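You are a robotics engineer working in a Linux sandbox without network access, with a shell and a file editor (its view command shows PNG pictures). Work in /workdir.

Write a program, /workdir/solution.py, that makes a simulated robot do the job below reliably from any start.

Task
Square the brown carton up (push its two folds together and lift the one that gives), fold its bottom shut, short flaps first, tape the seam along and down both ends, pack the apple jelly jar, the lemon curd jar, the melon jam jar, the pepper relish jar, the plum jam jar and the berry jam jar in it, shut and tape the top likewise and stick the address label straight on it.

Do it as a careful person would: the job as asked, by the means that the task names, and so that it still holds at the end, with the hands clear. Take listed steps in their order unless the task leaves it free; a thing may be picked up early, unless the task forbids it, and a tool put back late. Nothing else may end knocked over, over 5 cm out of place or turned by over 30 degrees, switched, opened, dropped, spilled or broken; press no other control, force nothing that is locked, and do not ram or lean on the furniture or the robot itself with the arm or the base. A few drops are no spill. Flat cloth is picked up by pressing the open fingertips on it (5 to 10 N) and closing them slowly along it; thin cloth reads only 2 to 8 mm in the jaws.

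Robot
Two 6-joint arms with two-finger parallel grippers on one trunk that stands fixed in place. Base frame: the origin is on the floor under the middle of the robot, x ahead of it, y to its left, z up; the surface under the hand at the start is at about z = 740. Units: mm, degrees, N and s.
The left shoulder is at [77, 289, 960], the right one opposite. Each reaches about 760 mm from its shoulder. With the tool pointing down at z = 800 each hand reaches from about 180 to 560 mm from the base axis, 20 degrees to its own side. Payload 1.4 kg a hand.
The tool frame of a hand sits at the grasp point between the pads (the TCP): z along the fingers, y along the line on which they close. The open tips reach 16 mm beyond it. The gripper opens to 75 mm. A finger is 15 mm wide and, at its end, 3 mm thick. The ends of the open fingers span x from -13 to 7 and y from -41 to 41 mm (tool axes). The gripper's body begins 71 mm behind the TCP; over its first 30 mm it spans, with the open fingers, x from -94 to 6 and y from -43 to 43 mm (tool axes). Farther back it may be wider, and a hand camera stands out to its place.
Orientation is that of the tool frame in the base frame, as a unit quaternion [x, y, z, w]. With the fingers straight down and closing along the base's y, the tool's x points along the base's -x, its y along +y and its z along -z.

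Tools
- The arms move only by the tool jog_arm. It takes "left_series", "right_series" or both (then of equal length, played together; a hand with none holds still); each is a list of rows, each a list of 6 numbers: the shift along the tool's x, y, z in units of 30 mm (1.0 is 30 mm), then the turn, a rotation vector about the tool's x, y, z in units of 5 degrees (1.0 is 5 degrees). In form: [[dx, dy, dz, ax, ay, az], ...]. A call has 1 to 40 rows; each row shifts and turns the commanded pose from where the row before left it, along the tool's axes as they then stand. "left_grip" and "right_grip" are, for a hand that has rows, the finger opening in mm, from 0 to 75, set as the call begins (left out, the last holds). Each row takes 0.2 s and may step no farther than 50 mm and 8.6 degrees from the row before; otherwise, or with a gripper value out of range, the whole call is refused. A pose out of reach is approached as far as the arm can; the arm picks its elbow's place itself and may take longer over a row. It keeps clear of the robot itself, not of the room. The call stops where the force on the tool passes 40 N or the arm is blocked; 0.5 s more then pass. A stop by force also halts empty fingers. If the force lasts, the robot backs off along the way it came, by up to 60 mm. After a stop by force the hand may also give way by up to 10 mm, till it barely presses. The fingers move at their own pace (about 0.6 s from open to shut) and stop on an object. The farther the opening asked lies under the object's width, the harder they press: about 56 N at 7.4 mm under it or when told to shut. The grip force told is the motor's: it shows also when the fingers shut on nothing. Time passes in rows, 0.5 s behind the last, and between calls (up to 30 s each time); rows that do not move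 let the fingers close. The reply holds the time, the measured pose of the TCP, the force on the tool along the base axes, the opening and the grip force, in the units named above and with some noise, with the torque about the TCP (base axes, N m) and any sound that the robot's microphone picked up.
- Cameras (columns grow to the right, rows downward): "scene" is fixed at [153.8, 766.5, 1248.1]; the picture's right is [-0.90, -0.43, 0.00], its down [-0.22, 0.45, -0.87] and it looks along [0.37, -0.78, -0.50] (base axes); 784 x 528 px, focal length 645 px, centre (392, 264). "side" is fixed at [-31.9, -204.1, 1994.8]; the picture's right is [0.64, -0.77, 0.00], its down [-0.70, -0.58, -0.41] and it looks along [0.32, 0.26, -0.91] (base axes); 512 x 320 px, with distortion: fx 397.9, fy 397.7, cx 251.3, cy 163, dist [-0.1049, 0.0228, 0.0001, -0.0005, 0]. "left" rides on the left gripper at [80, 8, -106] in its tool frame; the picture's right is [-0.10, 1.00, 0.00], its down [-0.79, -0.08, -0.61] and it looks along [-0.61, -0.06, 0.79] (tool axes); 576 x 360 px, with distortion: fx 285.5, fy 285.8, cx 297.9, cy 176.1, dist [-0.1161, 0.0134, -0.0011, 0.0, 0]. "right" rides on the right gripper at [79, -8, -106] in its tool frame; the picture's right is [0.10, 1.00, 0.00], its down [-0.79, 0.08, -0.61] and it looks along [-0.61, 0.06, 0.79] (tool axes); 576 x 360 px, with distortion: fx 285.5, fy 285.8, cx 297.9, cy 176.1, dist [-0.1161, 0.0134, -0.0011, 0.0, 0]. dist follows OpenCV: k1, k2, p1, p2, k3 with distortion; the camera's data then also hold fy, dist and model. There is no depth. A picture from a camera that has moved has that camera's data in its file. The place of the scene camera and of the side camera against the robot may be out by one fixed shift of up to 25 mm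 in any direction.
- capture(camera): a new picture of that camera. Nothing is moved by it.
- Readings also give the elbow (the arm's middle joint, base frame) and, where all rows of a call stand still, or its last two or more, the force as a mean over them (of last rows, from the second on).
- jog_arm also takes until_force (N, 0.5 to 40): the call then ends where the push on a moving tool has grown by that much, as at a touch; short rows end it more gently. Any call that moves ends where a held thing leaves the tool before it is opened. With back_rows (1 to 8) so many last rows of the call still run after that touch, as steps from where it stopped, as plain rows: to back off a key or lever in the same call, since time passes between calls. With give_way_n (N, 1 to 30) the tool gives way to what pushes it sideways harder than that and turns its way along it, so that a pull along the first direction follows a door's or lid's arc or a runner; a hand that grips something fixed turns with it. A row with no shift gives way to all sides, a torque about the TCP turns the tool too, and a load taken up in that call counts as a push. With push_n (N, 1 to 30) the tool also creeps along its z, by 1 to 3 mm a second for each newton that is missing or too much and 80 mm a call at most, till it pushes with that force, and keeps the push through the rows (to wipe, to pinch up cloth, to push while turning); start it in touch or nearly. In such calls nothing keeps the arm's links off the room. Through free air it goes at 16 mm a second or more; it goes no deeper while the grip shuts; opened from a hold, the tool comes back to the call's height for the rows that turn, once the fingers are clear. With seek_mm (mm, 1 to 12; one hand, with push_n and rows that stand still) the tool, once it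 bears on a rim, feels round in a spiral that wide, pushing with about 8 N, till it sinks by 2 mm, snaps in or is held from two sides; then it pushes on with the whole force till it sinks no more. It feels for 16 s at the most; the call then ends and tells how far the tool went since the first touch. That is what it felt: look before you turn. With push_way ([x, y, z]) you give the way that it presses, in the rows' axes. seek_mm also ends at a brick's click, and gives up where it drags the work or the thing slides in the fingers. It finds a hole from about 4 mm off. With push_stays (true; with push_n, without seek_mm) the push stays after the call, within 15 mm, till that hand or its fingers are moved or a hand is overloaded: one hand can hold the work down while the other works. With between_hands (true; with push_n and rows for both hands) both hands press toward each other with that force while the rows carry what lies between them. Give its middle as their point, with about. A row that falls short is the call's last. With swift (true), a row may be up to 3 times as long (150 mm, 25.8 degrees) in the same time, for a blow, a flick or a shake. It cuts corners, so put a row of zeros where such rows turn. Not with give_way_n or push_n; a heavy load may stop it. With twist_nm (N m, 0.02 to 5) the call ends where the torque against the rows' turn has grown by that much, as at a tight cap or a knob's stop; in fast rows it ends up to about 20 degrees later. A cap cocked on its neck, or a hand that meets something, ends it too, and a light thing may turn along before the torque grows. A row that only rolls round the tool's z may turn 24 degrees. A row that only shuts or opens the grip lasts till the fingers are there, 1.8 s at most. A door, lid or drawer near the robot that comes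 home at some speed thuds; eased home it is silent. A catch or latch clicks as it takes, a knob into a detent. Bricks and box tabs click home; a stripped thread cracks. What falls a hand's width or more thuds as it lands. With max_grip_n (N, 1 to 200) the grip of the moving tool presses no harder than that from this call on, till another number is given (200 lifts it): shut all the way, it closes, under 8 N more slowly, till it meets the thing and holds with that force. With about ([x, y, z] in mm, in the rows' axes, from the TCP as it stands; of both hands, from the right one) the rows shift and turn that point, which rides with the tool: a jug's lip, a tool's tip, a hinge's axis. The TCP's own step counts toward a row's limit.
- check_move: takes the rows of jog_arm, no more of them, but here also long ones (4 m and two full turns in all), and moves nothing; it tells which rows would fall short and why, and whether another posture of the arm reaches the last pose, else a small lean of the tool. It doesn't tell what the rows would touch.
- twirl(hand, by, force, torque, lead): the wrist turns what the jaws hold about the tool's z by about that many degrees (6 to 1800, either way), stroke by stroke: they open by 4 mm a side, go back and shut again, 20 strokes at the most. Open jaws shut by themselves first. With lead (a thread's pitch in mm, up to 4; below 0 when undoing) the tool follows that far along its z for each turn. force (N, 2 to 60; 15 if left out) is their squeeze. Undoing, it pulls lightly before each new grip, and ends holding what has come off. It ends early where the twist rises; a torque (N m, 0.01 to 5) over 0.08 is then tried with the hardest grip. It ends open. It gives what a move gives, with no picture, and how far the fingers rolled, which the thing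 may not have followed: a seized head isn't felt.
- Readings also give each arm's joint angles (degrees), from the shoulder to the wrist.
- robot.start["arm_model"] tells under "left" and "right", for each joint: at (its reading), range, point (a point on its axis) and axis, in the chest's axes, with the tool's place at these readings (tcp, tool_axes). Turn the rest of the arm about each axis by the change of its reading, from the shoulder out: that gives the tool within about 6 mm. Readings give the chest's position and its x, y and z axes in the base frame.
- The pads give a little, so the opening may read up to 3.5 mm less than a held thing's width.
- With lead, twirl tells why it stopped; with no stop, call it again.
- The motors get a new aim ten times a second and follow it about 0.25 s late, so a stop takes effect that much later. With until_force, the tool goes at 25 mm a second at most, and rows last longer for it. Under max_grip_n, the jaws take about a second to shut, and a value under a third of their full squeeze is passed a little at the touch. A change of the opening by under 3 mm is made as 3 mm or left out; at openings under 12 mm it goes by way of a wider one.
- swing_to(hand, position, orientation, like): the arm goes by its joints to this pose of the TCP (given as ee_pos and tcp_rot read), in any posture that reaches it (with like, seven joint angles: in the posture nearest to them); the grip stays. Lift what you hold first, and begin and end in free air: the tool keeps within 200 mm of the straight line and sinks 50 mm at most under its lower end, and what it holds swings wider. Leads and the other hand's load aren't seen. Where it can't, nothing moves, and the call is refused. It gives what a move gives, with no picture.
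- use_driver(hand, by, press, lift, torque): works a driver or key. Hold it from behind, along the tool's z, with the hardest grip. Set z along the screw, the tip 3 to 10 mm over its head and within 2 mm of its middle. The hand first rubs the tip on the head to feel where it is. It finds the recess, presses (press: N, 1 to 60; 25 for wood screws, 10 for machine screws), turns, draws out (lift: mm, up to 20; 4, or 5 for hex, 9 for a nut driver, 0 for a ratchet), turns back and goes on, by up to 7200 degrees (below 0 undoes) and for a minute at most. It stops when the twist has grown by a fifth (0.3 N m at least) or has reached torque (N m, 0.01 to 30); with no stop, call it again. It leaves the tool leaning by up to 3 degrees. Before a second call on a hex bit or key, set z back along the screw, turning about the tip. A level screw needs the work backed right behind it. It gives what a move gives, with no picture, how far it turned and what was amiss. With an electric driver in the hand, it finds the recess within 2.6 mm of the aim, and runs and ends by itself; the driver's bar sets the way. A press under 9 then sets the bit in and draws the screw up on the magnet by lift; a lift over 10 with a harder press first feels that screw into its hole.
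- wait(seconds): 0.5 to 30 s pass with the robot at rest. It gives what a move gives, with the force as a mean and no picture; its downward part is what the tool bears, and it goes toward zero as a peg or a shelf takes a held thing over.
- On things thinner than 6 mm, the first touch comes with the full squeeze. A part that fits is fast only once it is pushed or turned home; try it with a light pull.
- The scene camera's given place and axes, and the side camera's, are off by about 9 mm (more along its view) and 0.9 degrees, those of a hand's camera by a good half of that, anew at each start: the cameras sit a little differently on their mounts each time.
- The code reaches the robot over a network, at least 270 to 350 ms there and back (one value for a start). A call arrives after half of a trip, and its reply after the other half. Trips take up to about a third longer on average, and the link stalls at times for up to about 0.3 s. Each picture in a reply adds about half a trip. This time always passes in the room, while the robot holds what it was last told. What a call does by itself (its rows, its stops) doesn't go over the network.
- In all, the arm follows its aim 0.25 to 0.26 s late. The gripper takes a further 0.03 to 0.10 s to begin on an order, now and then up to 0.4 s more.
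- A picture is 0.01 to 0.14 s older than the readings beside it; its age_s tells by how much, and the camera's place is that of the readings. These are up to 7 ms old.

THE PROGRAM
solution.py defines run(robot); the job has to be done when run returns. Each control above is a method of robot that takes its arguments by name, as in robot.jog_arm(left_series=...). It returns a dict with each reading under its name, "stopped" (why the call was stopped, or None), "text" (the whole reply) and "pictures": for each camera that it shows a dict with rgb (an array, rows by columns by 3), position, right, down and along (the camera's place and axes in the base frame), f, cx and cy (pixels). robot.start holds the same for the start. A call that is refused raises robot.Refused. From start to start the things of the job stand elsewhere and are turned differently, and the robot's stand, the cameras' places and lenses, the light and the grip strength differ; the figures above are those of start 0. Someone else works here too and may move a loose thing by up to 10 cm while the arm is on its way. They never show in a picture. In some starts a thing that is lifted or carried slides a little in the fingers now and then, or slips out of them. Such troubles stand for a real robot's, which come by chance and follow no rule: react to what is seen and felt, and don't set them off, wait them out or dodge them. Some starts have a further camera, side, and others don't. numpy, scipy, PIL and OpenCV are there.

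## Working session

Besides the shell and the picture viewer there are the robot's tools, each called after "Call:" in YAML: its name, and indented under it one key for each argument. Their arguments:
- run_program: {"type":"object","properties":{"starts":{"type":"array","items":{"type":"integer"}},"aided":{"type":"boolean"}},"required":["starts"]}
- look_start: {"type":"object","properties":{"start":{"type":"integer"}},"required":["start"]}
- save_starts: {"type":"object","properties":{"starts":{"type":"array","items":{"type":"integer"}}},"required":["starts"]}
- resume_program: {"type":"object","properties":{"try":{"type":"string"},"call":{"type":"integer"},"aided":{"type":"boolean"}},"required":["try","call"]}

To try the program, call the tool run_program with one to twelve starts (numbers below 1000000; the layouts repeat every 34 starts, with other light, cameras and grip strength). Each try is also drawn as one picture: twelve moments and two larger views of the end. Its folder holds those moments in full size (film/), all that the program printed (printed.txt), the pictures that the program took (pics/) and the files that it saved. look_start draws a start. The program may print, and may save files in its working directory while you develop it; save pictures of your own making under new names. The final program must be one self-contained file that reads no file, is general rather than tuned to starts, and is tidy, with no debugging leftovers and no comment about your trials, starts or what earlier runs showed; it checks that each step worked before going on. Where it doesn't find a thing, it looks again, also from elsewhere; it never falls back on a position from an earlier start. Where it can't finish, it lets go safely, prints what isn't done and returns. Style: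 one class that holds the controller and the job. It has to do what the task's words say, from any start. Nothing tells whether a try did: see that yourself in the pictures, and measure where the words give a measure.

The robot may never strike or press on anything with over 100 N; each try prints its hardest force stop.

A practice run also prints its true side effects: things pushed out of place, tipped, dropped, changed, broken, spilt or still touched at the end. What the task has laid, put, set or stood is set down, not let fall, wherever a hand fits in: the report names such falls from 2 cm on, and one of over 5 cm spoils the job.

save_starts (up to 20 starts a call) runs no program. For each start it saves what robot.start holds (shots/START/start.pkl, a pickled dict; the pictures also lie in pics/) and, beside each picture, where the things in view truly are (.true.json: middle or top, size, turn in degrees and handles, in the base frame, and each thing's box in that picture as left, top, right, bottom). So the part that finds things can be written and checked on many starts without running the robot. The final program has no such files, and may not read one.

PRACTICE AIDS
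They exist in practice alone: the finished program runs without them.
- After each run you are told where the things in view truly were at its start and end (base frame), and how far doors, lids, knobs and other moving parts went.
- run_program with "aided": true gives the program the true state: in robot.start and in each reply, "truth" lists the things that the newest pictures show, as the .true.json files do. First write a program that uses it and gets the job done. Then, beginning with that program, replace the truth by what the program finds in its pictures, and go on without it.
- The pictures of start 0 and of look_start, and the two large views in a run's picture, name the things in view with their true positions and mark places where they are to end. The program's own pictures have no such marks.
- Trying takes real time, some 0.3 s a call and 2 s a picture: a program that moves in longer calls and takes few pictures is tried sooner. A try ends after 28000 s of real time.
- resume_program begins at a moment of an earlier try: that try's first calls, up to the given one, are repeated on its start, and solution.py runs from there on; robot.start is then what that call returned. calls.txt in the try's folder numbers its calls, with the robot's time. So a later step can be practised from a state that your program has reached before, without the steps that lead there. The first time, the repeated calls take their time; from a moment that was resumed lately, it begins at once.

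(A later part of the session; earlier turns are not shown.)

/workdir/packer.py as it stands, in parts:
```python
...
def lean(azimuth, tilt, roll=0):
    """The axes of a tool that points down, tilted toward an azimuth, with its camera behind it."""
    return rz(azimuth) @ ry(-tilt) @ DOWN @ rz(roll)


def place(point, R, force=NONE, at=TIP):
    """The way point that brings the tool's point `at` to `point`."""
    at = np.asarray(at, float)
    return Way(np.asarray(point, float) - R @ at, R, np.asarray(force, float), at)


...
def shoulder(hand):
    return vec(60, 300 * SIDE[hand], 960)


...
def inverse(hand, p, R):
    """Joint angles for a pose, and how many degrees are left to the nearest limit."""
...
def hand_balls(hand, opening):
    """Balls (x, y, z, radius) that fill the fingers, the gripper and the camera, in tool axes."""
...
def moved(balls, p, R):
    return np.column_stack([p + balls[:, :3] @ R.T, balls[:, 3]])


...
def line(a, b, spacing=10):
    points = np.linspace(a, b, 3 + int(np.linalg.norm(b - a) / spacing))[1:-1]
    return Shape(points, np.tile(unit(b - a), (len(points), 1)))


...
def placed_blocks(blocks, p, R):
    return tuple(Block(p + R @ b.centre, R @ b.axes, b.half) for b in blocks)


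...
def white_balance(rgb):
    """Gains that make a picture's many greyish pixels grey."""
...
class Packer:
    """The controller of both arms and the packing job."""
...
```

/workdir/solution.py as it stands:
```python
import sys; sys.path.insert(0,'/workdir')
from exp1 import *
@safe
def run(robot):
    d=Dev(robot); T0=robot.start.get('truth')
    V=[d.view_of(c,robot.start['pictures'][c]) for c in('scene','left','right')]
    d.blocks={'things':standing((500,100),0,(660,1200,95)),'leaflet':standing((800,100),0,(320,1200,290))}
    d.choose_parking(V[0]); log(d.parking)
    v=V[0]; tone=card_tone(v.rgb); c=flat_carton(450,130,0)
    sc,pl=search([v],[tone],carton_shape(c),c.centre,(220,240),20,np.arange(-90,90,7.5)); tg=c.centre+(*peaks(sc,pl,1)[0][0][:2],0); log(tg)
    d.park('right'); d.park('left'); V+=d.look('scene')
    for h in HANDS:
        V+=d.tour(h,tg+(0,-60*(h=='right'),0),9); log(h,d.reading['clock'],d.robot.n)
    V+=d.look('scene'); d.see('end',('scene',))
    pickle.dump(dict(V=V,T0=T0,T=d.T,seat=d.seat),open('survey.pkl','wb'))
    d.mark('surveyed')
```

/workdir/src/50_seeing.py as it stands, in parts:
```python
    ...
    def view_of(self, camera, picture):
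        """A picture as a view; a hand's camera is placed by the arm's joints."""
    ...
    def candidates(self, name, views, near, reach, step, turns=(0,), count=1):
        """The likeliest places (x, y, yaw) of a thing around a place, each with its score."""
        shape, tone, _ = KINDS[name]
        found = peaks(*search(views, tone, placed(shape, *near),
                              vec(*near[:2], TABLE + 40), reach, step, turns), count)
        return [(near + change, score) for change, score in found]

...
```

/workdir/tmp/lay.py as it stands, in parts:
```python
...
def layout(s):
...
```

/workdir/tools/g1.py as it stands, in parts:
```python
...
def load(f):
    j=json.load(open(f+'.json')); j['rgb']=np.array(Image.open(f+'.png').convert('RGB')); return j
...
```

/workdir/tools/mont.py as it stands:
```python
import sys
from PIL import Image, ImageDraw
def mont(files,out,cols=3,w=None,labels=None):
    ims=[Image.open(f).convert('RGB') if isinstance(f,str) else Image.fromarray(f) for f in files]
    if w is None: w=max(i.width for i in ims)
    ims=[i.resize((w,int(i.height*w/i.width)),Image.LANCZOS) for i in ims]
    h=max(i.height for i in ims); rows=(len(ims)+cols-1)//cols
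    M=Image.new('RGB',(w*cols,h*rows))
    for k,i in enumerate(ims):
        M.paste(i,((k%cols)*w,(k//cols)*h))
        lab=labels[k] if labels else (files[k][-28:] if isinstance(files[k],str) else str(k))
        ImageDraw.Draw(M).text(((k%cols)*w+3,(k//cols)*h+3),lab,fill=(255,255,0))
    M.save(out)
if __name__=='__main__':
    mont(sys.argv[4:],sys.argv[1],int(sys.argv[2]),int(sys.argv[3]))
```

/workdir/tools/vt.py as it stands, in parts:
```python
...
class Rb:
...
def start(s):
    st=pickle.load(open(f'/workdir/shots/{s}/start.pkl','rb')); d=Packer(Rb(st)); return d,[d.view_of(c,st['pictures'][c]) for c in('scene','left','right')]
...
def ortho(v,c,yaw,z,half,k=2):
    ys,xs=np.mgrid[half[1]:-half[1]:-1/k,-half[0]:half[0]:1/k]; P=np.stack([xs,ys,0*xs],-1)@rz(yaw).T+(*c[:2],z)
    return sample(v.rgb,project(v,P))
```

View /workdir/tmp/m.png

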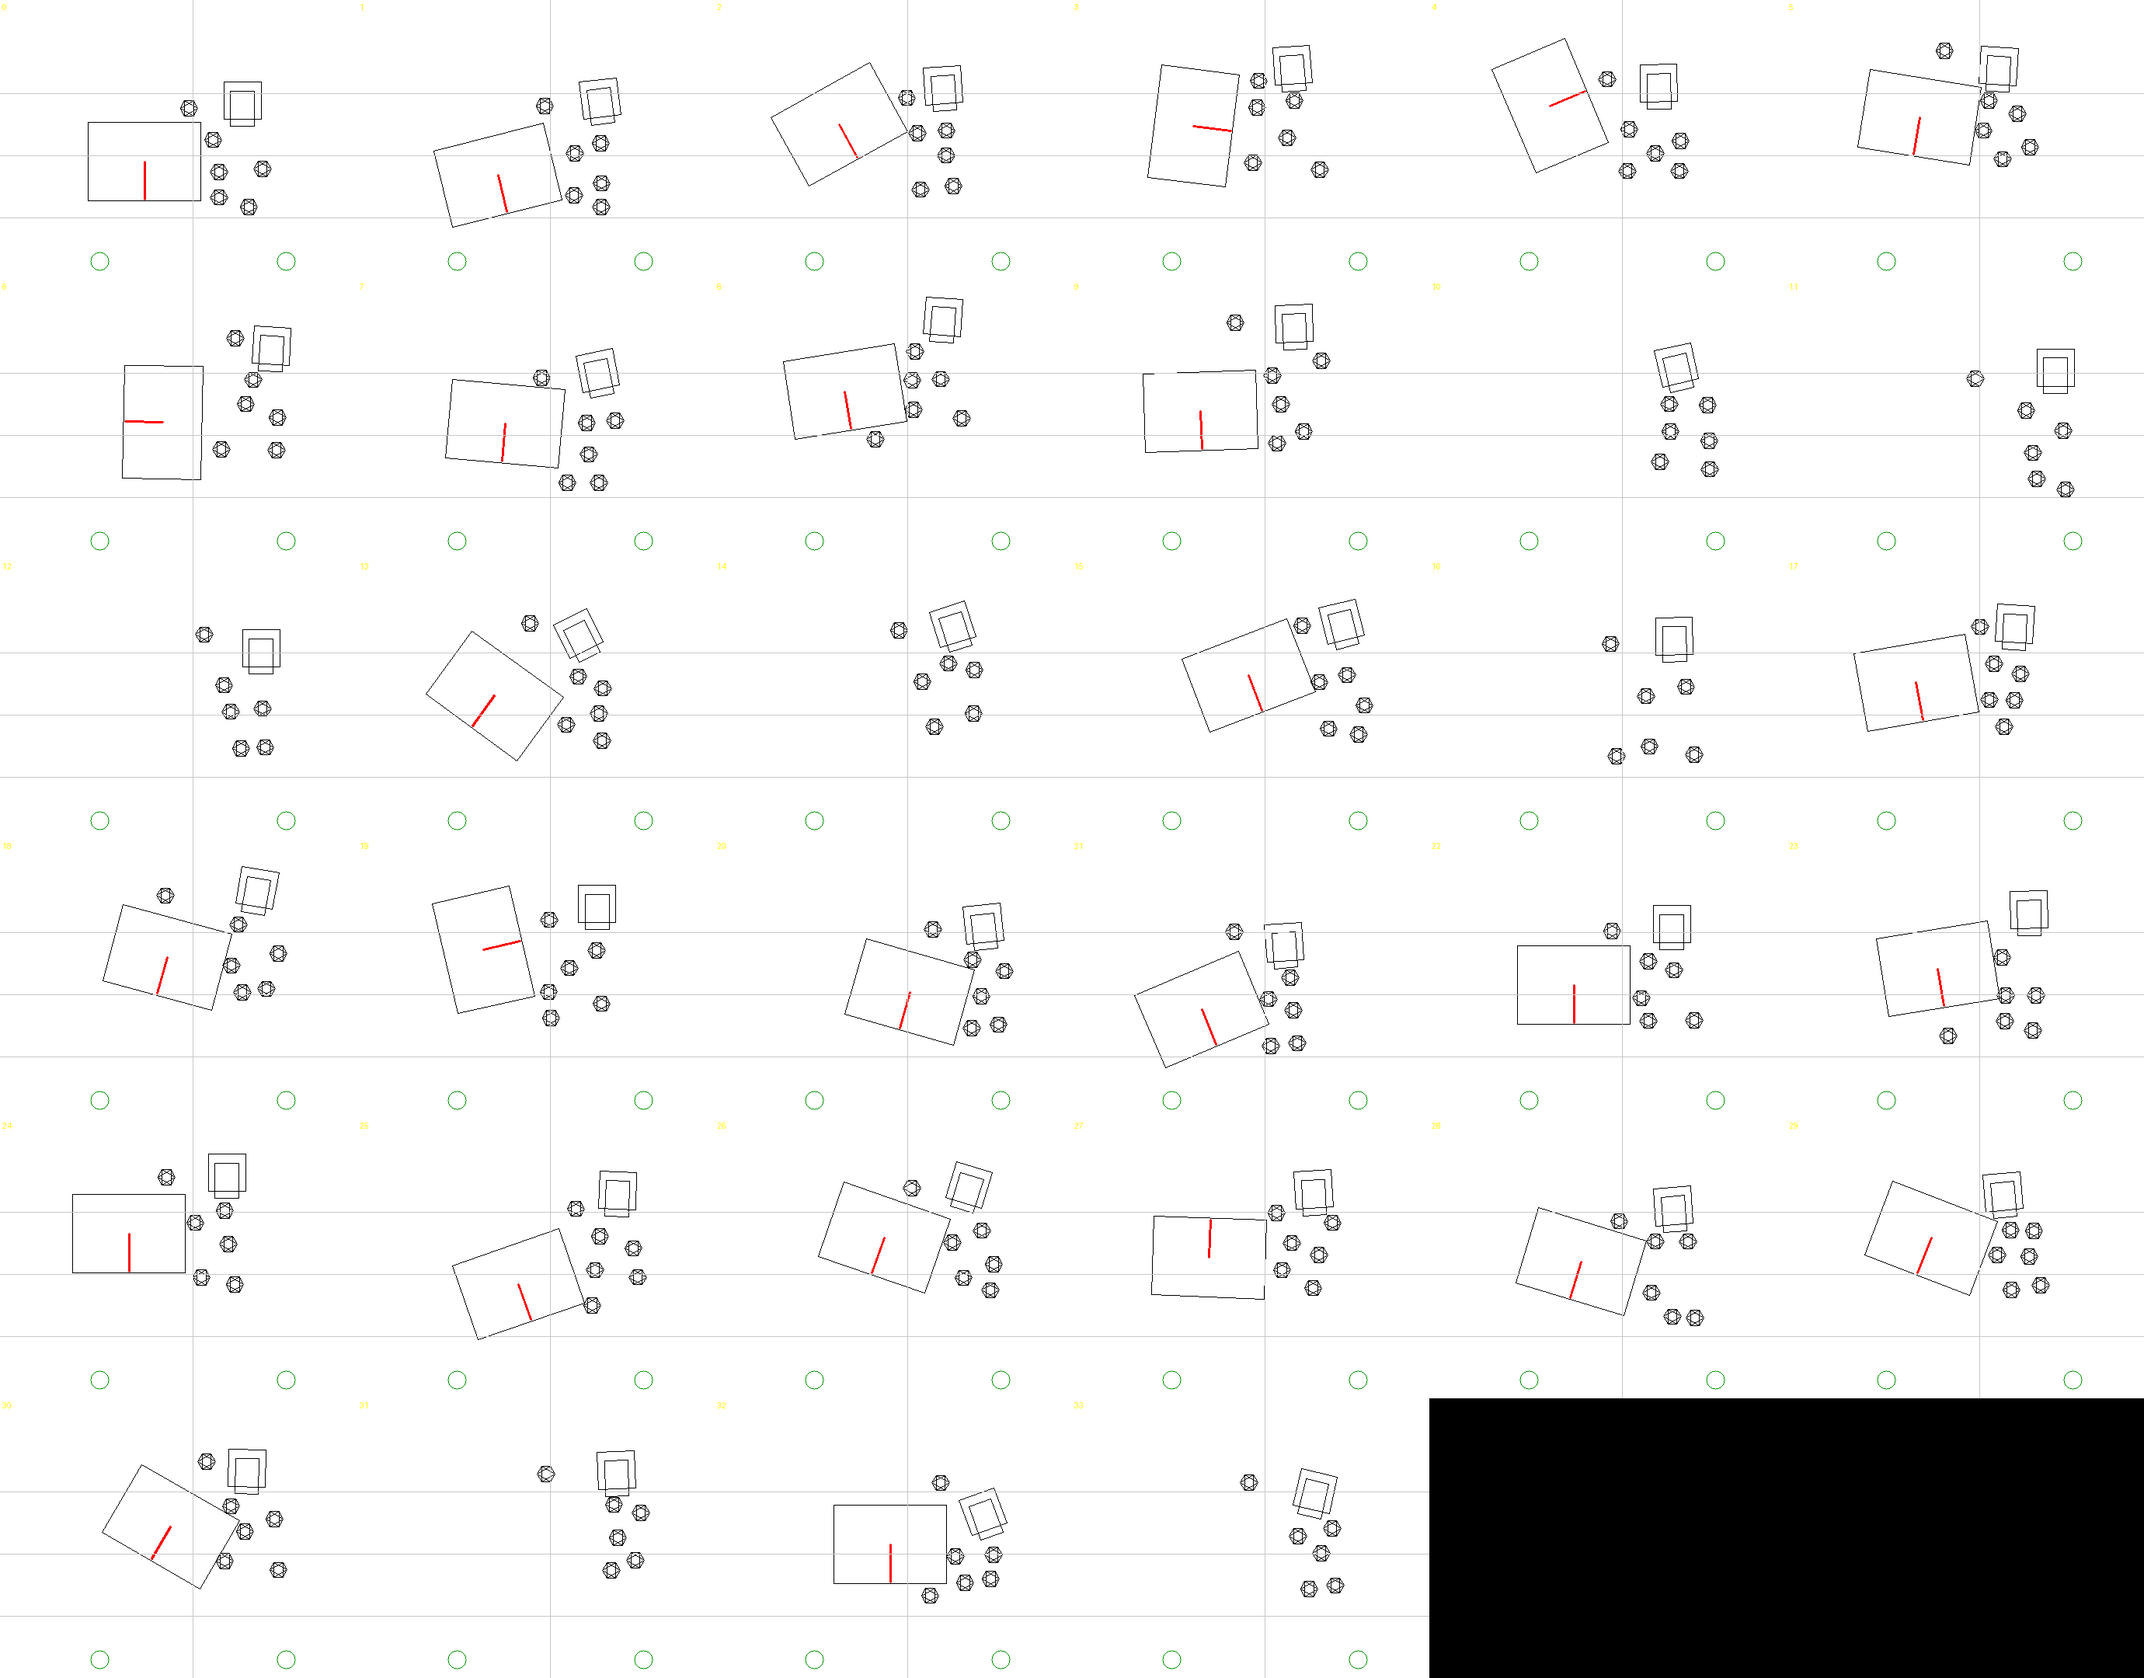

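```bash
cd /workdir; grep -l "drag" runs/0[23]*_start0/solution.py; for r in 033 034; do echo "=== $r"; tail -n +3 runs/${r}_start0/solution.py | head -30; head -30 runs/${r}_start0/log.txt | cut -c1-200; done
cat > tmp/far.py <<'E'
import sys; sys.path.insert(0,'/workdir/tmp')
from lay import *
for s in range(34):
    P=layout(s)
    for k in JAR_HUES:
        p=P[k]; dR=np.linalg.norm(p[:2]-shoulder('right')[:2]); dL=np.linalg.norm(p[:2]-shoulder('left')[:2])
        if dR>660:
            o=[]
            for h in HANDS:
                best=(-999,)
                for t in range(30,66,2):
                    for az in range(-60,61,2):
                        w=place(vec(*p[:2],774),lean(az,t),at=(-3,0,4)); m=inverse(h,w.p,w.R)[1]; b=moved(hand_balls(h,75),w.p,w.R); g=(b[:,2]-b[:,3]).min()-740
                        if g>3: best=max(best,(round(m,1),t,az,round(g)))
                o.append(best)
            print(s,k,p[:2],round(dL),round(dR),[tuple(float(x) for x in b) for b in o])
E
python3 tmp/far.py
```

```text
runs/026_start0/solution.py
runs/032_start0/solution.py
runs/033_start0/solution.py
runs/034_start0/solution.py
runs/036_start0/solution.py
=== 033
@safe
def run(robot):
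    d=Dev(robot); d.start0(); d.error[L][BASE][2]=3.5
    d.swing({L:place([330,330,950],DOWN)})
    movejar(d,R,vec(552,11,0),vec(560,-380,0),35); movejar(d,R,vec(450,-66,0),vec(460,-400,0),10); movejar(d,R,vec(347,-85,0),vec(360,-400,0),0,60)
    d.swing({L:place([380,170,800],ry(-10)@DOWN),R:place([330,-250,950],DOWN)},grip={L:60})
    d.go(L,place([380,170,752],ry(-10)@DOWN,[0,0,-3]),step=8); P=feel(d,[L],{L:[0,0,-5]},2)[L]
    d.go(L,place(P+[100,-10,0],ry(-10)@DOWN,[3.5,0,-5]),step=8); d.go(L,place(d.point(L),d.way[L].R)); d.go(L,d.shifted(L,[0,0,70])); d.see('dragged'); d.mark('dragged')
    c=d.T['brown carton']['centre']; opencarton(d,c[0],c[1]+105)
    d.swing({R:place([330,-280,950],DOWN),L:place([330,380,950],DOWN)})
    d.see('lying',('scene','side')); o,F,th=tube(d.T); log(o,th); d.mark('lying'); h=R
    e,n,a=F.T; beta=30; droop=15
    P=o+150*(cos(th)*e+sin(th)*n)+75*e+a*(126-22)
    O=turn(-e*droop)@turn(Z*beta)@frame(-a,n*1.0)
    if O[:,0]@e<0: O=O@rz(180)
    at=vec(-3,0,8); log(P,margin(h,[place(P+a*50,O,at=at),place(P,O,at=at)]))
    d.swing({h:place(P+a*60+Z*70+e*40,O,at=at)},grip={h:40}); d.go(h,place(P+a*45,O,at=at),exact=True); d.go(h,place(P,O,at=at),step=8); d.see('around',('scene','right'))
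    log(d.grip(h,0)); d.see('pinched'); d.holding=h
    P1=vec(460,20,740+251-22)
    for t in (.2,.4,.6,.8,1):
        d.go(h,place(P*(1-t)+P1*t+Z*(60*sin(180*t)+10*t),turn(-e*(90-droop)*t)@O,at=at),step=12); d.see(t)
    d.go(h,d.shifted(h,[0,0,-14]),step=5); d.see('down'); d.holding=None
    d.grip(h,30); d.go(h,d.shifted(h,-50*d.way[h].R[:,2])); d.see('standing',('scene','side')); log(*tube(d.T)); d.mark('standing')
jar 49.8 56.5
   !! 7 stopped in row 7 (right hand): the held thing left the tool; the commanded pose is now the []
T ABORT root=[380.0, 230.0, 742.0] yaw=-90.0 tilt=0 btf=0 bw=178 lbf=0 lw=2 rtf=-0 rw=2
=== 034
N0=43
@safe
def run(robot):
    d=fresh(robot); d.robot.n=N0+3; d.see('dragged')
    c=d.T['brown carton']['centre']; opencarton(d,c[0],c[1]+105)
    d.swing({R:place([330,-280,950],DOWN),L:place([330,380,950],DOWN)})
    d.see('lying',('scene','side')); o,F,th=tube(d.T); log(o,th); d.mark('lying'); h=R
    e,n,a=F.T; beta=30; droop=15
    P=o+150*(cos(th)*e+sin(th)*n)+75*e+a*(126-22)
    O=turn(-e*droop)@turn(Z*beta)@frame(-a,n*1.0)
    if O[:,0]@e<0: O=O@rz(180)
    at=vec(-3,0,8); log(P,margin(h,[place(P+a*50,O,at=at),place(P,O,at=at)]))
    d.swing({h:place(P+a*60+Z*70+e*40,O,at=at)},grip={h:40}); d.go(h,place(P+a*45,O,at=at),exact=True); d.go(h,place(P,O,at=at),step=8); d.see('around',('scene','right'))
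    log(d.grip(h,0)); d.see('pinched'); d.holding=h
    P1=vec(460,20,740+251-22)
    for t in (.2,.4,.6,.8,1):
        d.go(h,place(P*(1-t)+P1*t+Z*(60*sin(180*t)+10*t),turn(-e*(90-droop)*t)@O,at=at),step=12); d.see(t)
    d.go(h,d.shifted(h,[0,0,-14]),step=5); d.see('down'); d.holding=None
    d.grip(h,30); d.go(h,d.shifted(h,-50*d.way[h].R[:,2])); d.see('standing',('scene','side')); log(*tube(d.T)); d.mark('standing')
T dragged root=[498.0, 215.0, 742.0] yaw=-89.0 tilt=0 bbf=0 bw=178 fbf=0 ftf=0 lbf=0 lw=2 rw=2
[13.8  6.4  0.2]
[ 0.   0.  -2.9]
{'left': np.float64(324.1909086277268), 'right': np.float64(-47.60546239371754)}
MARK touch call 64 t 130.1
    65 l 2 cmd 10 lag 40 8 [ 2.3 -0.6 -0.   2.7 -6.9  1.6] p [482.7 321.  760.7] F [ 0.8  8.6 -1.4] 131.5
    65 r 2 cmd 13 lag 45 9 [ 1.8 -1.2 -0.1 -4.6 -6.3  1.3] p [491.2 -44.8 765.3] F [ 2.5 -4.   0. ] 131.5
    66 l 2 cmd 10 lag 50 10 [ 2.9 -0.6  0.3  3.1 -8.3  2.2] p [482.1 320.2 760.7] F [ 0.7  9.2 -2.3] 132.8
    66 r 2 cmd 13 lag 57 11 [ 2.4 -1.4 -0.5 -5.4 -7.6  1.8] p [491.3 -44.1 765.3] F [ 3.3 -5.9 -0.8] 132.8
    67 l 2 cmd 10 lag 58 12 [ 3.5 -0.5  0.3  3.6 -9.8  2.5] p [480.8 319.3 760.3] F [ 0.4 11.  -2. ] 134.1
    67 r 2 cmd 13 lag 69 13 [ 3.  -1.5 -0.9 -6.3 -8.9  2.3] p [491.2 -43.6 765.5] F [ 3.5 -7.9 -0.9] 134.1
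    68 l 2 cmd 10 lag 67 14 [  3.9  -0.5   0.5   4.  -11.3   2.9] p [480.4 318.3 760.4] F [ 1.4 12.1 -2.9] 135.3
    68 r 2 cmd 13 lag 81 15 [  3.6  -1.5  -1.4  -7.2 -10.1   2.8] p [490.9 -43.3 765.7] F [  1.5 -11.   -1. ] 135.3
    69 l 2 cmd 9 lag 74 15 [  4.4  -0.4   0.6   4.2 -12.8   3.5] p [479.3 317.6 760.4] F [ 1.5 14.3 -1.2] 136.6
    69 r 2 cmd 12 lag 93 17 [  4.3  -1.6  -1.7  -8.1 -11.3   3.4] p [490.7 -42.6 766.2] F [  2.6 -12.9  -0.8] 136.6
    70 l 2 cmd 9 lag 82 17 [  4.8  -0.2   0.5   4.5 -14.4   3.8] p [477.8 317.  760.1] F [ 0.6 15.8 -1.4] 137.9
    70 r 2 cmd 12 lag 104 19 [  4.9  -1.7  -2.1  -9.  -12.6   3.8] p [490.7 -41.9 766.4] F [  1.8 -14.7  -0.4] 137.9
    71 l 2 cmd 11 lag 92 19 [  5.4  -0.2   0.8   4.8 -16.4   4.1] p [477.2 315.9 760. ] F [ 0.8 18.7 -1.5] 139.1
    71 r 2 cmd 15 lag 119 22 [  5.5  -1.8  -2.6 -10.2 -14.5   4.4] p [490.7 -41.3 766.6] F [ -0.8 -19.3  -0.8] 139.1
    72 l 2 cmd 6 lag 103 21 [  6.2  -0.2   1.    5.1 -18.    4.8] p [478.  321.4 759.7] F [0.3 2.1 0.5] 140.9
    72 r 2 cmd 8 lag 131 24 [  6.2  -1.9  -2.8 -11.2 -15.9   4.9] p [491.9 -45.9 765.4] F [ 0.1 -2.1 -0.1] 140.9
   !! 72 stopped in row 2 (right hand): the arm was blocked (hand on something outside); the comman []
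T ABORT root=[497.0, 211.0, 742.0] yaw=-89.0 tilt=0 bw=178 lbf=0 ltf=0 lw=2 rbf=-0 rtf=-0 rw=2
3 plum jam [640.  19.] 644 662 [(26.6, 58.0, -22.0, 5.0), (22.7, 58.0, 32.0, 5.0)]
4 plum jam [645.  47.] 637 680 [(28.1, 58.0, -22.0, 5.0), (18.0, 58.0, 32.0, 5.0)]
5 plum jam [736. 111.] 702 791 [(10.7, 58.0, -14.0, 5.0), (-74.9, 58.0, 32.0, 5.0)]
6 berry jam [ 712. -138.] 785 672 [(-69.2, 58.0, -34.0, 5.0), (20.3, 58.0, 14.0, 5.0)]
8 plum jam [669. -25.] 690 668 [(14.9, 58.0, -26.0, 5.0), (21.2, 58.0, 26.0, 5.0)]
9 apple jelly [761.  94.] 731 804 [(-14.4, 58.0, -16.0, 5.0), (-87.9, 58.0, 30.0, 5.0)]
13 plum jam [694.  64.] 676 731 [(19.0, 58.0, -18.0, 5.0), (-14.8, 58.0, 30.0, 5.0)]
14 plum jam [671.  26.] 670 693 [(20.8, 58.0, -22.0, 5.0), (14.2, 58.0, 30.0, 5.0)]
17 plum jam [683.  -2.] 692 691 [(14.3, 58.0, -26.0, 5.0), (14.8, 58.0, 28.0, 5.0)]
18 melon jam [718.  88.] 691 764 [(14.6, 58.0, -16.0, 5.0), (-47.6, 58.0, 30.0, 5.0)]
21 melon jam [602.  98.] 578 672 [(38.7, 58.0, -20.0, 5.0), (20.1, 58.0, 38.0, 5.0)]
24 melon jam [711.  84.] 686 756 [(16.3, 58.0, -16.0, 5.0), (-39.6, 58.0, 32.0, 5.0)]
26 melon jam [676. -15.] 692 679 [(14.4, 58.0, -26.0, 5.0), (18.4, 58.0, 26.0, 5.0)]
30 plum jam [696. -45.] 724 685 [(-7.3, 58.0, -28.0, 5.0), (16.5, 58.0, 24.0, 5.0)]
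31 berry jam [657.  12.] 663 674 [(22.5, 58.0, -24.0, 5.0), (19.8, 58.0, 30.0, 5.0)]
33 melon jam [629.  50.] 621 668 [(31.2, 58.0, -22.0, 5.0), (21.2, 58.0, 34.0, 5.0)]
```

```bash
cd /workdir; ls runs/036_start0/pics | tail -5; ls runs/045_start0/pics | head -8; ls runs/056_start0/pics | head -30;  python3 tools/mont.py tmp/m.png 3 660 $(ls runs/036_start0/pics/*scene.png | sed -n '9p;$p') $(ls runs/045_start0/pics/*scene.png | sed -n '3p') $(ls runs/045_start0/pics/*right.png | sed -n '1p') $(ls runs/056_start0/pics/*scene.png | sed -n '6p') $(ls runs/056_start0/pics/*right.png | tail -1) $(ls runs/080_start0/pics/*scene.png | sed -n '1p') $(ls runs/063_start0/pics/*scene.png | tail -1) $(ls runs/080_start0/pics/*right.png | sed -n '2p')
```

```text
122_scene.png
125_scene.json
125_scene.png
126_side.json
126_side.png
225_scene.json
225_scene.png
228_scene.json
228_scene.png
233_scene.json
233_scene.png
234_right.json
234_right.png
358_scene.json
358_scene.png
359_side.json
359_side.png
360_left.json
360_left.png
365_scene.json
365_scene.png
367_scene.json
367_scene.png
369_scene.json
369_scene.png
371_scene.json
371_scene.png
374_scene.json
374_scene.png
375_side.json
375_side.png
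379_scene.json
379_scene.png
380_right.json
380_right.png
382_scene.json
382_scene.png
384_scene.json
384_scene.png
386_scene.json
386_scene.png
388_scene.json
388_scene.png
```

View /workdir/tmp/m.png

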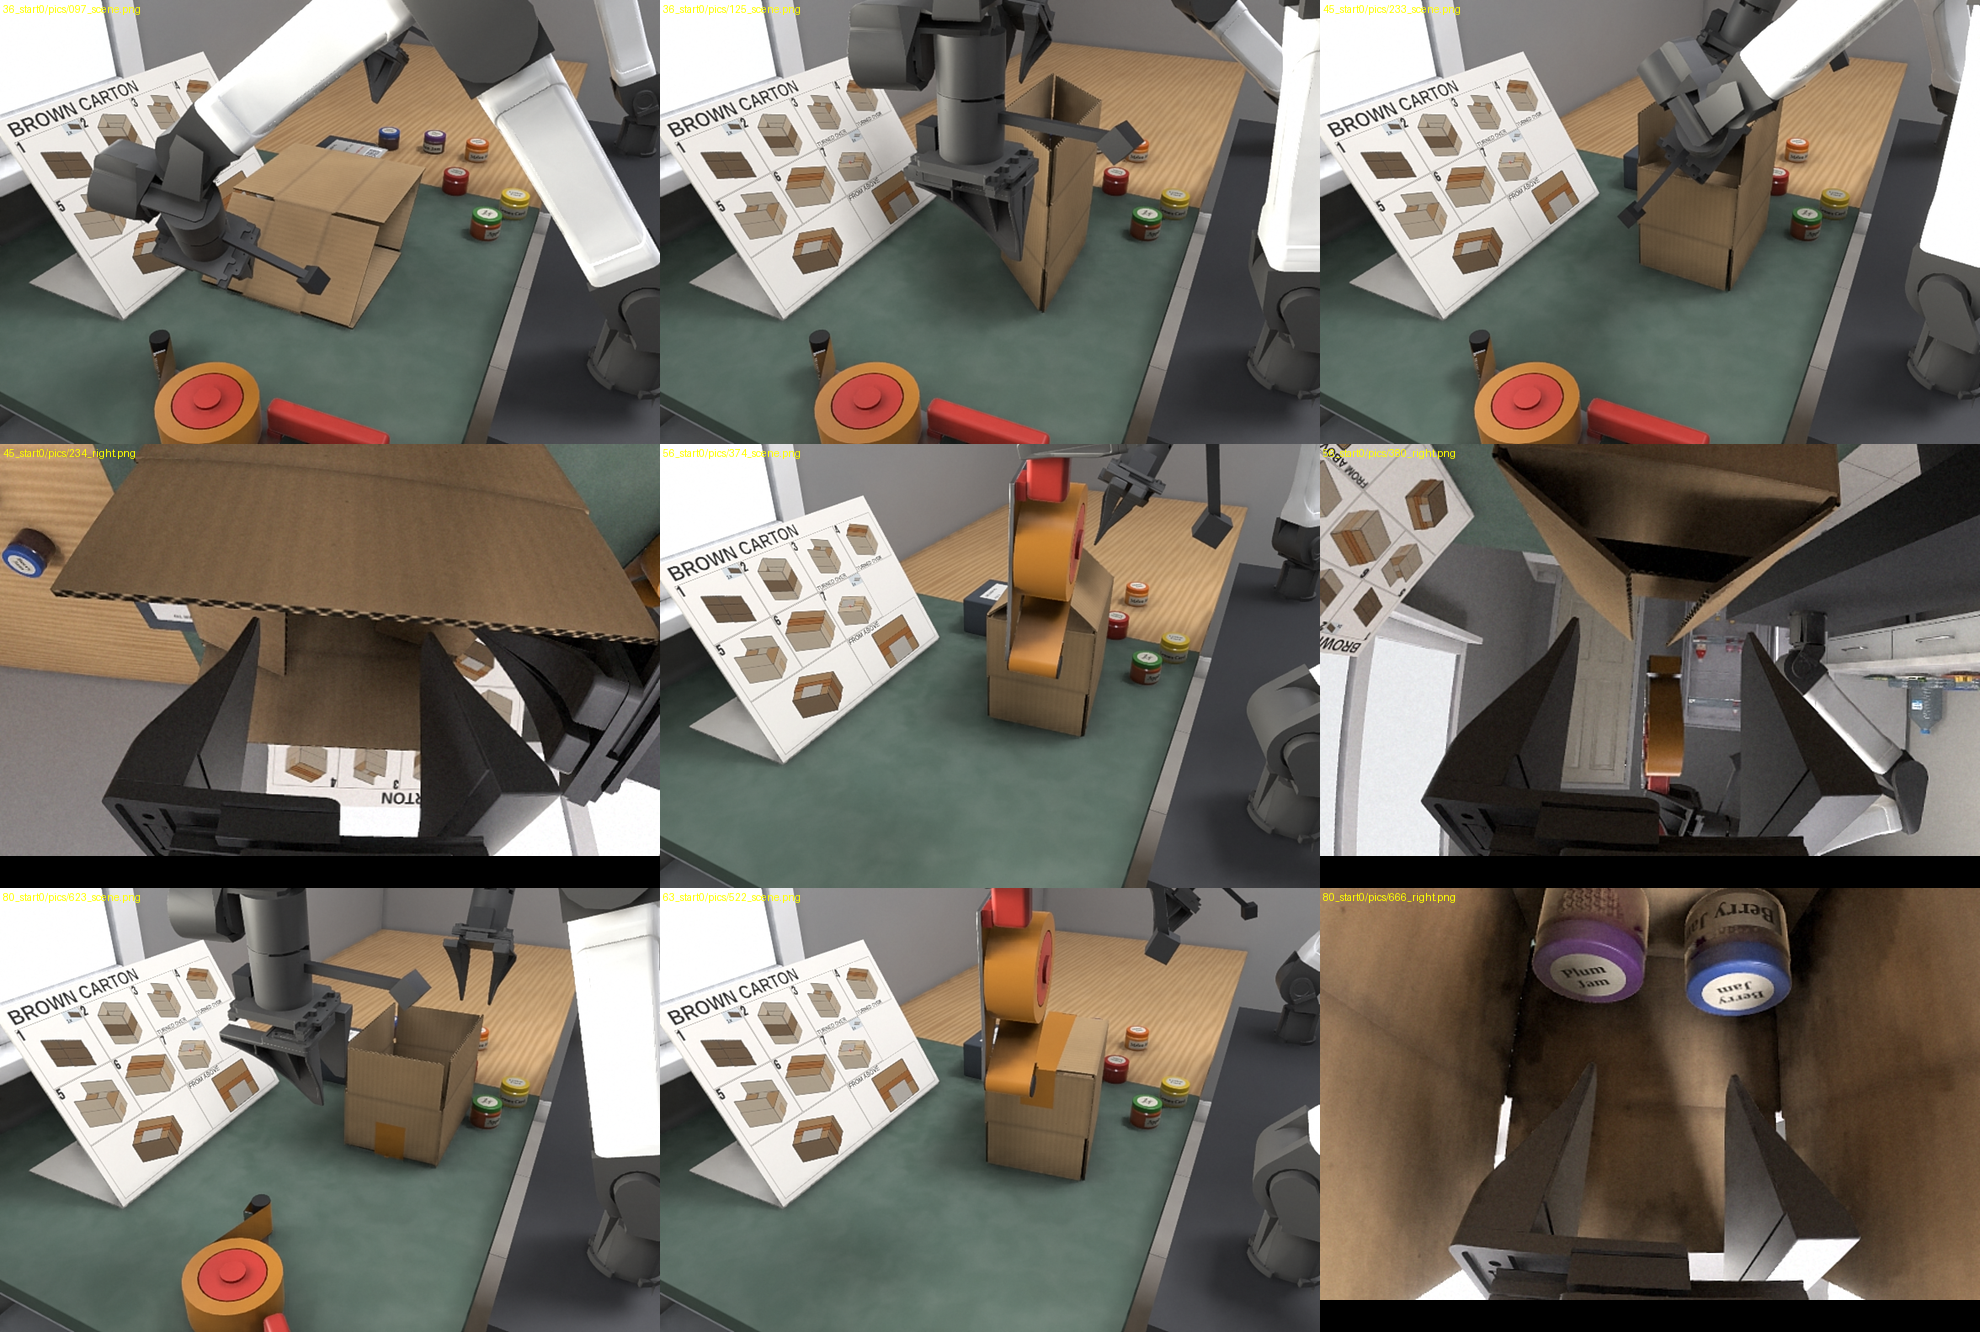

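```bash
cd /workdir; cat > tmp/t.py <<'E'
import sys; sys.path.insert(0,'/workdir/tools')
from vt import *
for s in range(34):
    st=pickle.load(open(f'/workdir/shots/{s}/start.pkl','rb')); p=st['pictures']
    print(s,np.round(p['scene']['position']).astype(int),np.round(p['scene']['f']),np.round(p['side']['position']).astype(int) if 'side' in p else '',end=' | ' if s%2==0 else '\n')
mont([f'/workdir/shots/{s}/pics/000_scene.png' for s in range(1,34,2)]+['/workdir/shots/32/pics/000_scene.png'],'tmp/m.png',6,340)
E
python3 tmp/t.py
```

```text
0 [ 154  766 1248] 645.0 [ -32 -204 1995] | 1 [  80  831 1172] 664.0 [ 117  -70 1706]
2 [ 160  821 1130] 681.0 [ 375  121 1706] | 3 [ 108 1161 1390] 725.0 [ 192  394 2143]
4 [ 266  837 1223] 664.0 [ 378  328 1708] | 5 [ 503  856 1185] 610.0 [ 400  307 1762]
6 [ 593  750 1169] 692.0 [ 354   37 1722] | 7 [ 274  881 1144] 725.0 [ 232  104 1778]
8 [  82  791 1158] 725.0 [ 273 -328 1818] | 9 [ -18  770 1133] 621.0 [ 401  353 1751]
10 [  243 -1130  1120] 725.0 [ 284  192 1697] | 11 [  19 1095 1170] 725.0 [ 538   15 1774]
12 [ 128  667 1236] 644.0 [ 505   98 1717] | 13 [ 255  856 1118] 675.0 [ 406  373 1682]
14 [ 248 -712 1053] 675.0 [ 412  130 1738] | 15 [ 493  760 1204] 693.0 [ 293  200 1711]
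16 [  110 -1144  1104] 725.0 [ 255  177 1781] | 17 [   6  755 1262] 725.0 [ 283  270 1827]
18 [ 440  748 1184] 637.0 [ 444  149 1706] | 19 [ 230 1221 1253] 725.0 [ 139  216 2179]
20 [ 245  645 1235] 664.0 [ 560  154 1675] | 21 [ 155  862 1241] 664.0 [ 367  260 2074]
22 [ 103  735 1270] 631.0 [ 126  163 2158] | 23 [ 188  808 1246] 725.0 [ 276  182 1724]
24 [ 199  787 1234] 640.0 [ 388  292 1700] | 25 [  32  759 1182] 631.0 [ 542  235 2120]
26 [ 283  753 1076] 687.0 [ 264  118 1685] | 27 [-207 1002 1176] 725.0 [ 780   75 1679]
28 [   8  688 1081] 671.0 [ 166  105 2034] | 29 [ 391  815 1128] 661.0 [ 364  217 1675]
30 [ 198  805 1044] 659.0 [ 308 -194 1748] | 31 [ 242 1123 1273] 725.0 [ 714 -133 1746]
32 [ 281  723 1193] 719.0 [ 477   56 1712] | 33 [  80 1103 1091] 725.0 [ 114  172 2019]
```

View /workdir/tmp/m.png

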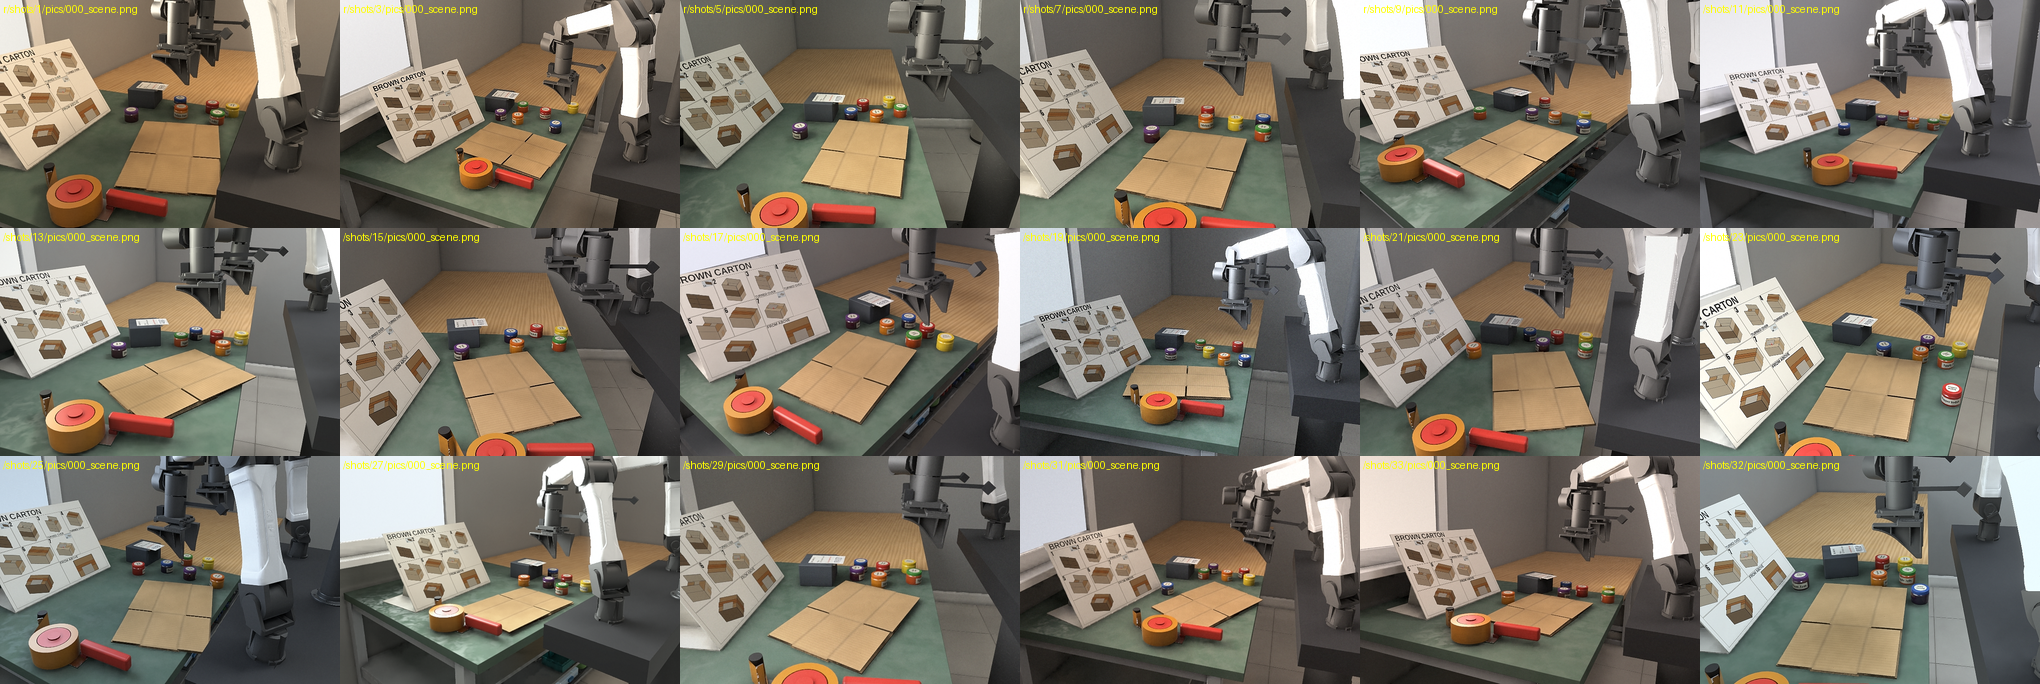

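```bash
cd /workdir; cat > tmp/lay2.py <<'E'
import sys; sys.path.insert(0,'/workdir/tmp')
from lay import *
out={}; ims=[]
for s in range(34):
    st=pickle.load(open(f'/workdir/shots/{s}/start.pkl','rb')); d=Packer(Rb(st)); d.error['side']=np.zeros(6); d.gains['side']=white_balance(st['pictures']['side']['rgb'])
    V=[d.view_of(c,st['pictures'][c]) for c in('scene','side')]; P=layout(s); turns=np.arange(-40,41,8)
    def best(name,near,reach,step,turns=(0,),V=V):
        c=d.candidates(name,V,vec(*near),reach,step,turns); return c[0][0]
    if 'flat' not in P: P['flat']=best('flat',(450,130,0),(220,240),12,np.arange(-90,90,5))
    P['gun']=best('gun',(520,430,0),(220,200),12,turns)
    P['table edge']=best('table edge',(270,0,0),(150,0),6)
    P['leaflet']=best('leaflet',(P['table edge'][0]+490,130,0),(110,200),14,np.arange(-24,25,4))
    out[s]=P; im=ortho(V[1],(550,100),90,740,(700,450),0.3)
    px=lambda p:(int((p[1]-100+700)*.3),int((p[0]-550+450)*.3))
    for n,p in P.items():
        for b in placed_blocks(KINDS[n].solid,vec(*p[:2],0),rz(p[2])):
            c=np.array([px(b.centre+b.axes@(b.half*[u,v,0])) for u,v in((1,1),(1,-1),(-1,-1),(-1,1))]); cv2.polylines(im,[c],True,(255,255,0),1)
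    x=P['table edge'][0]; cv2.line(im,px((x,-500)),px((x,700)),(0,255,255),1)
    ims.append(np.ascontiguousarray(im[::-1,::-1])); print(s,{k[:3]:P[k].round().astype(int).tolist() for k in('table edge','gun','leaflet','label','flat')},flush=True)
pickle.dump(out,open('tmp/layouts.pkl','wb')); mont(ims,'tmp/m.png',5)
E
timeout 550 python3 tmp/lay2.py
```

```text
0 {'tab': [192, 0, 0], 'gun': [420, 446, 0], 'lea': [670, 154, 0], 'lab': [550, -160, 0], 'fla': [380, 155, 0]}
1 {'tab': [174, 0, 0], 'gun': [408, 446, 0], 'lea': [652, 182, 0], 'lab': [557, -164, 7], 'fla': [336, 167, 14]}
2 {'tab': [228, 0, 0], 'gun': [528, 482, 0], 'lea': [776, 196, -8], 'lab': [600, -117, 4], 'fla': [499, 218, 29]}
3 {'tab': [294, 0, 0], 'gun': [504, 446, 0], 'lea': [758, 280, -16], 'lab': [664, -91, 4], 'fla': [494, 229, 83]}
4 {'tab': [288, 0, 0], 'gun': [504, 434, 8], 'lea': [808, 84, 0], 'lab': [606, -119, 1], 'fla': [559, 230, 113]}
5 {'tab': [330, 0, 0], 'gun': [636, 470, 0], 'lea': [878, 84, -8], 'lab': [662, -61, -3], 'fla': [522, 192, -9]}
6 {'tab': [312, 0, 0], 'gun': [576, 314, 16], 'lea': [818, 42, -12], 'lab': [662, -253, -3], 'fla': [441, 96, -91]}
7 {'tab': [192, 0, 0], 'gun': [384, 446, 0], 'lea': [698, 266, -4], 'lab': [582, -158, 11], 'fla': [436, 143, -5]}
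8 {'tab': [336, 0, 0], 'gun': [540, 506, 8], 'lea': [828, 196, -8], 'lab': [755, -114, -4], 'fla': [540, 201, 9]}
9 {'tab': [318, 0, 0], 'gun': [600, 470, 8], 'lea': [852, 238, 8], 'lab': [733, -96, 2], 'fla': [477, 206, 2]}
10 {'tab': [258, 0, 0], 'gun': [480, 386, 8], 'lea': [778, 14, 8], 'lab': [600, -181, 13], 'fla': [422, 94, -30]}
11 {'tab': [204, 0, 0], 'gun': [420, 338, 8], 'lea': [724, 126, -16], 'lab': [591, -245, 0], 'fla': [374, 46, -5]}
12 {'tab': [246, 0, 0], 'gun': [528, 302, -8], 'lea': [738, 70, -4], 'lab': [588, -220, 0], 'fla': [422, 70, 75]}
13 {'tab': [270, 0, 0], 'gun': [540, 446, 8], 'lea': [790, 28, -8], 'lab': [637, -102, 26], 'fla': [461, 178, -36]}
14 {'tab': [276, 0, 0], 'gun': [576, 458, 0], 'lea': [824, 56, 4], 'lab': [666, -154, 18], 'fla': [422, 178, 25]}
15 {'tab': [288, 0, 0], 'gun': [492, 338, 0], 'lea': [766, 84, -4], 'lab': [674, -254, 14], 'fla': [526, 52, 21]}
16 {'tab': [258, 0, 0], 'gun': [516, 458, 8], 'lea': [722, 224, 4], 'lab': [627, -169, 1], 'fla': [494, 178, -5]}
17 {'tab': [270, 0, 0], 'gun': [516, 494, 8], 'lea': [720, 266, -8], 'lab': [666, -114, -3], 'fla': [503, 203, 10]}
18 {'tab': [348, 0, 0], 'gun': [612, 410, 8], 'lea': [840, 28, 0], 'lab': [717, -204, -10], 'fla': [519, 82, -15]}
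19 {'tab': [288, 0, 0], 'gun': [492, 458, 0], 'lea': [766, 238, -12], 'lab': [665, -152, 0], 'fla': [543, 214, 103]}
20 {'tab': [252, 0, 0], 'gun': [492, 266, 0], 'lea': [674, 42, 8], 'lab': [601, -248, 6], 'fla': [407, -8, -16]}
21 {'tab': [174, 0, 0], 'gun': [432, 470, 0], 'lea': [638, 196, -4], 'lab': [542, -65, 4], 'fla': [350, 202, 23]}
22 {'tab': [216, 0, 0], 'gun': [432, 446, 8], 'lea': [694, 140, 4], 'lab': [600, -160, 0], 'fla': [430, 155, 0]}
23 {'tab': [210, 0, 0], 'gun': [432, 434, 8], 'lea': [646, 252, 0], 'lab': [646, -161, 1], 'fla': [482, 133, 9]}
24 {'tab': [354, 0, 0], 'gun': [576, 506, 8], 'lea': [818, 224, 4], 'lab': [700, -110, 0], 'fla': [530, 205, 0]}
25 {'tab': [234, 0, 0], 'gun': [480, 410, 8], 'lea': [754, 154, -4], 'lab': [643, -217, -2], 'fla': [366, 101, 19]}
26 {'tab': [276, 0, 0], 'gun': [528, 362, 8], 'lea': [726, 112, -4], 'lab': [661, -192, -17], 'fla': [517, 74, -19]}
27 {'tab': [312, 0, 0], 'gun': [516, 422, 8], 'lea': [720, 238, 8], 'lab': [646, -159, 3], 'fla': [453, 179, 178]}
28 {'tab': [228, 0, 0], 'gun': [396, 458, 0], 'lea': [706, 168, 12], 'lab': [593, -167, 4], 'fla': [439, 131, -17]}
29 {'tab': [288, 0, 0], 'gun': [504, 470, 8], 'lea': [780, 126, 4], 'lab': [639, -79, 5], 'fla': [515, 155, -21]}
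30 {'tab': [264, 0, 0], 'gun': [552, 386, 0], 'lea': [770, 154, 4], 'lab': [649, -175, -1], 'fla': [486, 70, -30]}
31 {'tab': [288, 0, 0], 'gun': [540, 314, 8], 'lea': [766, 154, -16], 'lab': [643, -215, 2], 'fla': [494, 46, -30]}
32 {'tab': [252, 0, 0], 'gun': [516, 350, 8], 'lea': [688, 70, 4], 'lab': [510, -253, 20], 'fla': [430, 55, 0]}
33 {'tab': [204, 0, 0], 'gun': [528, 386, 8], 'lea': [738, 168, -8], 'lab': [576, -157, -13], 'fla': [446, 106, -10]}
```

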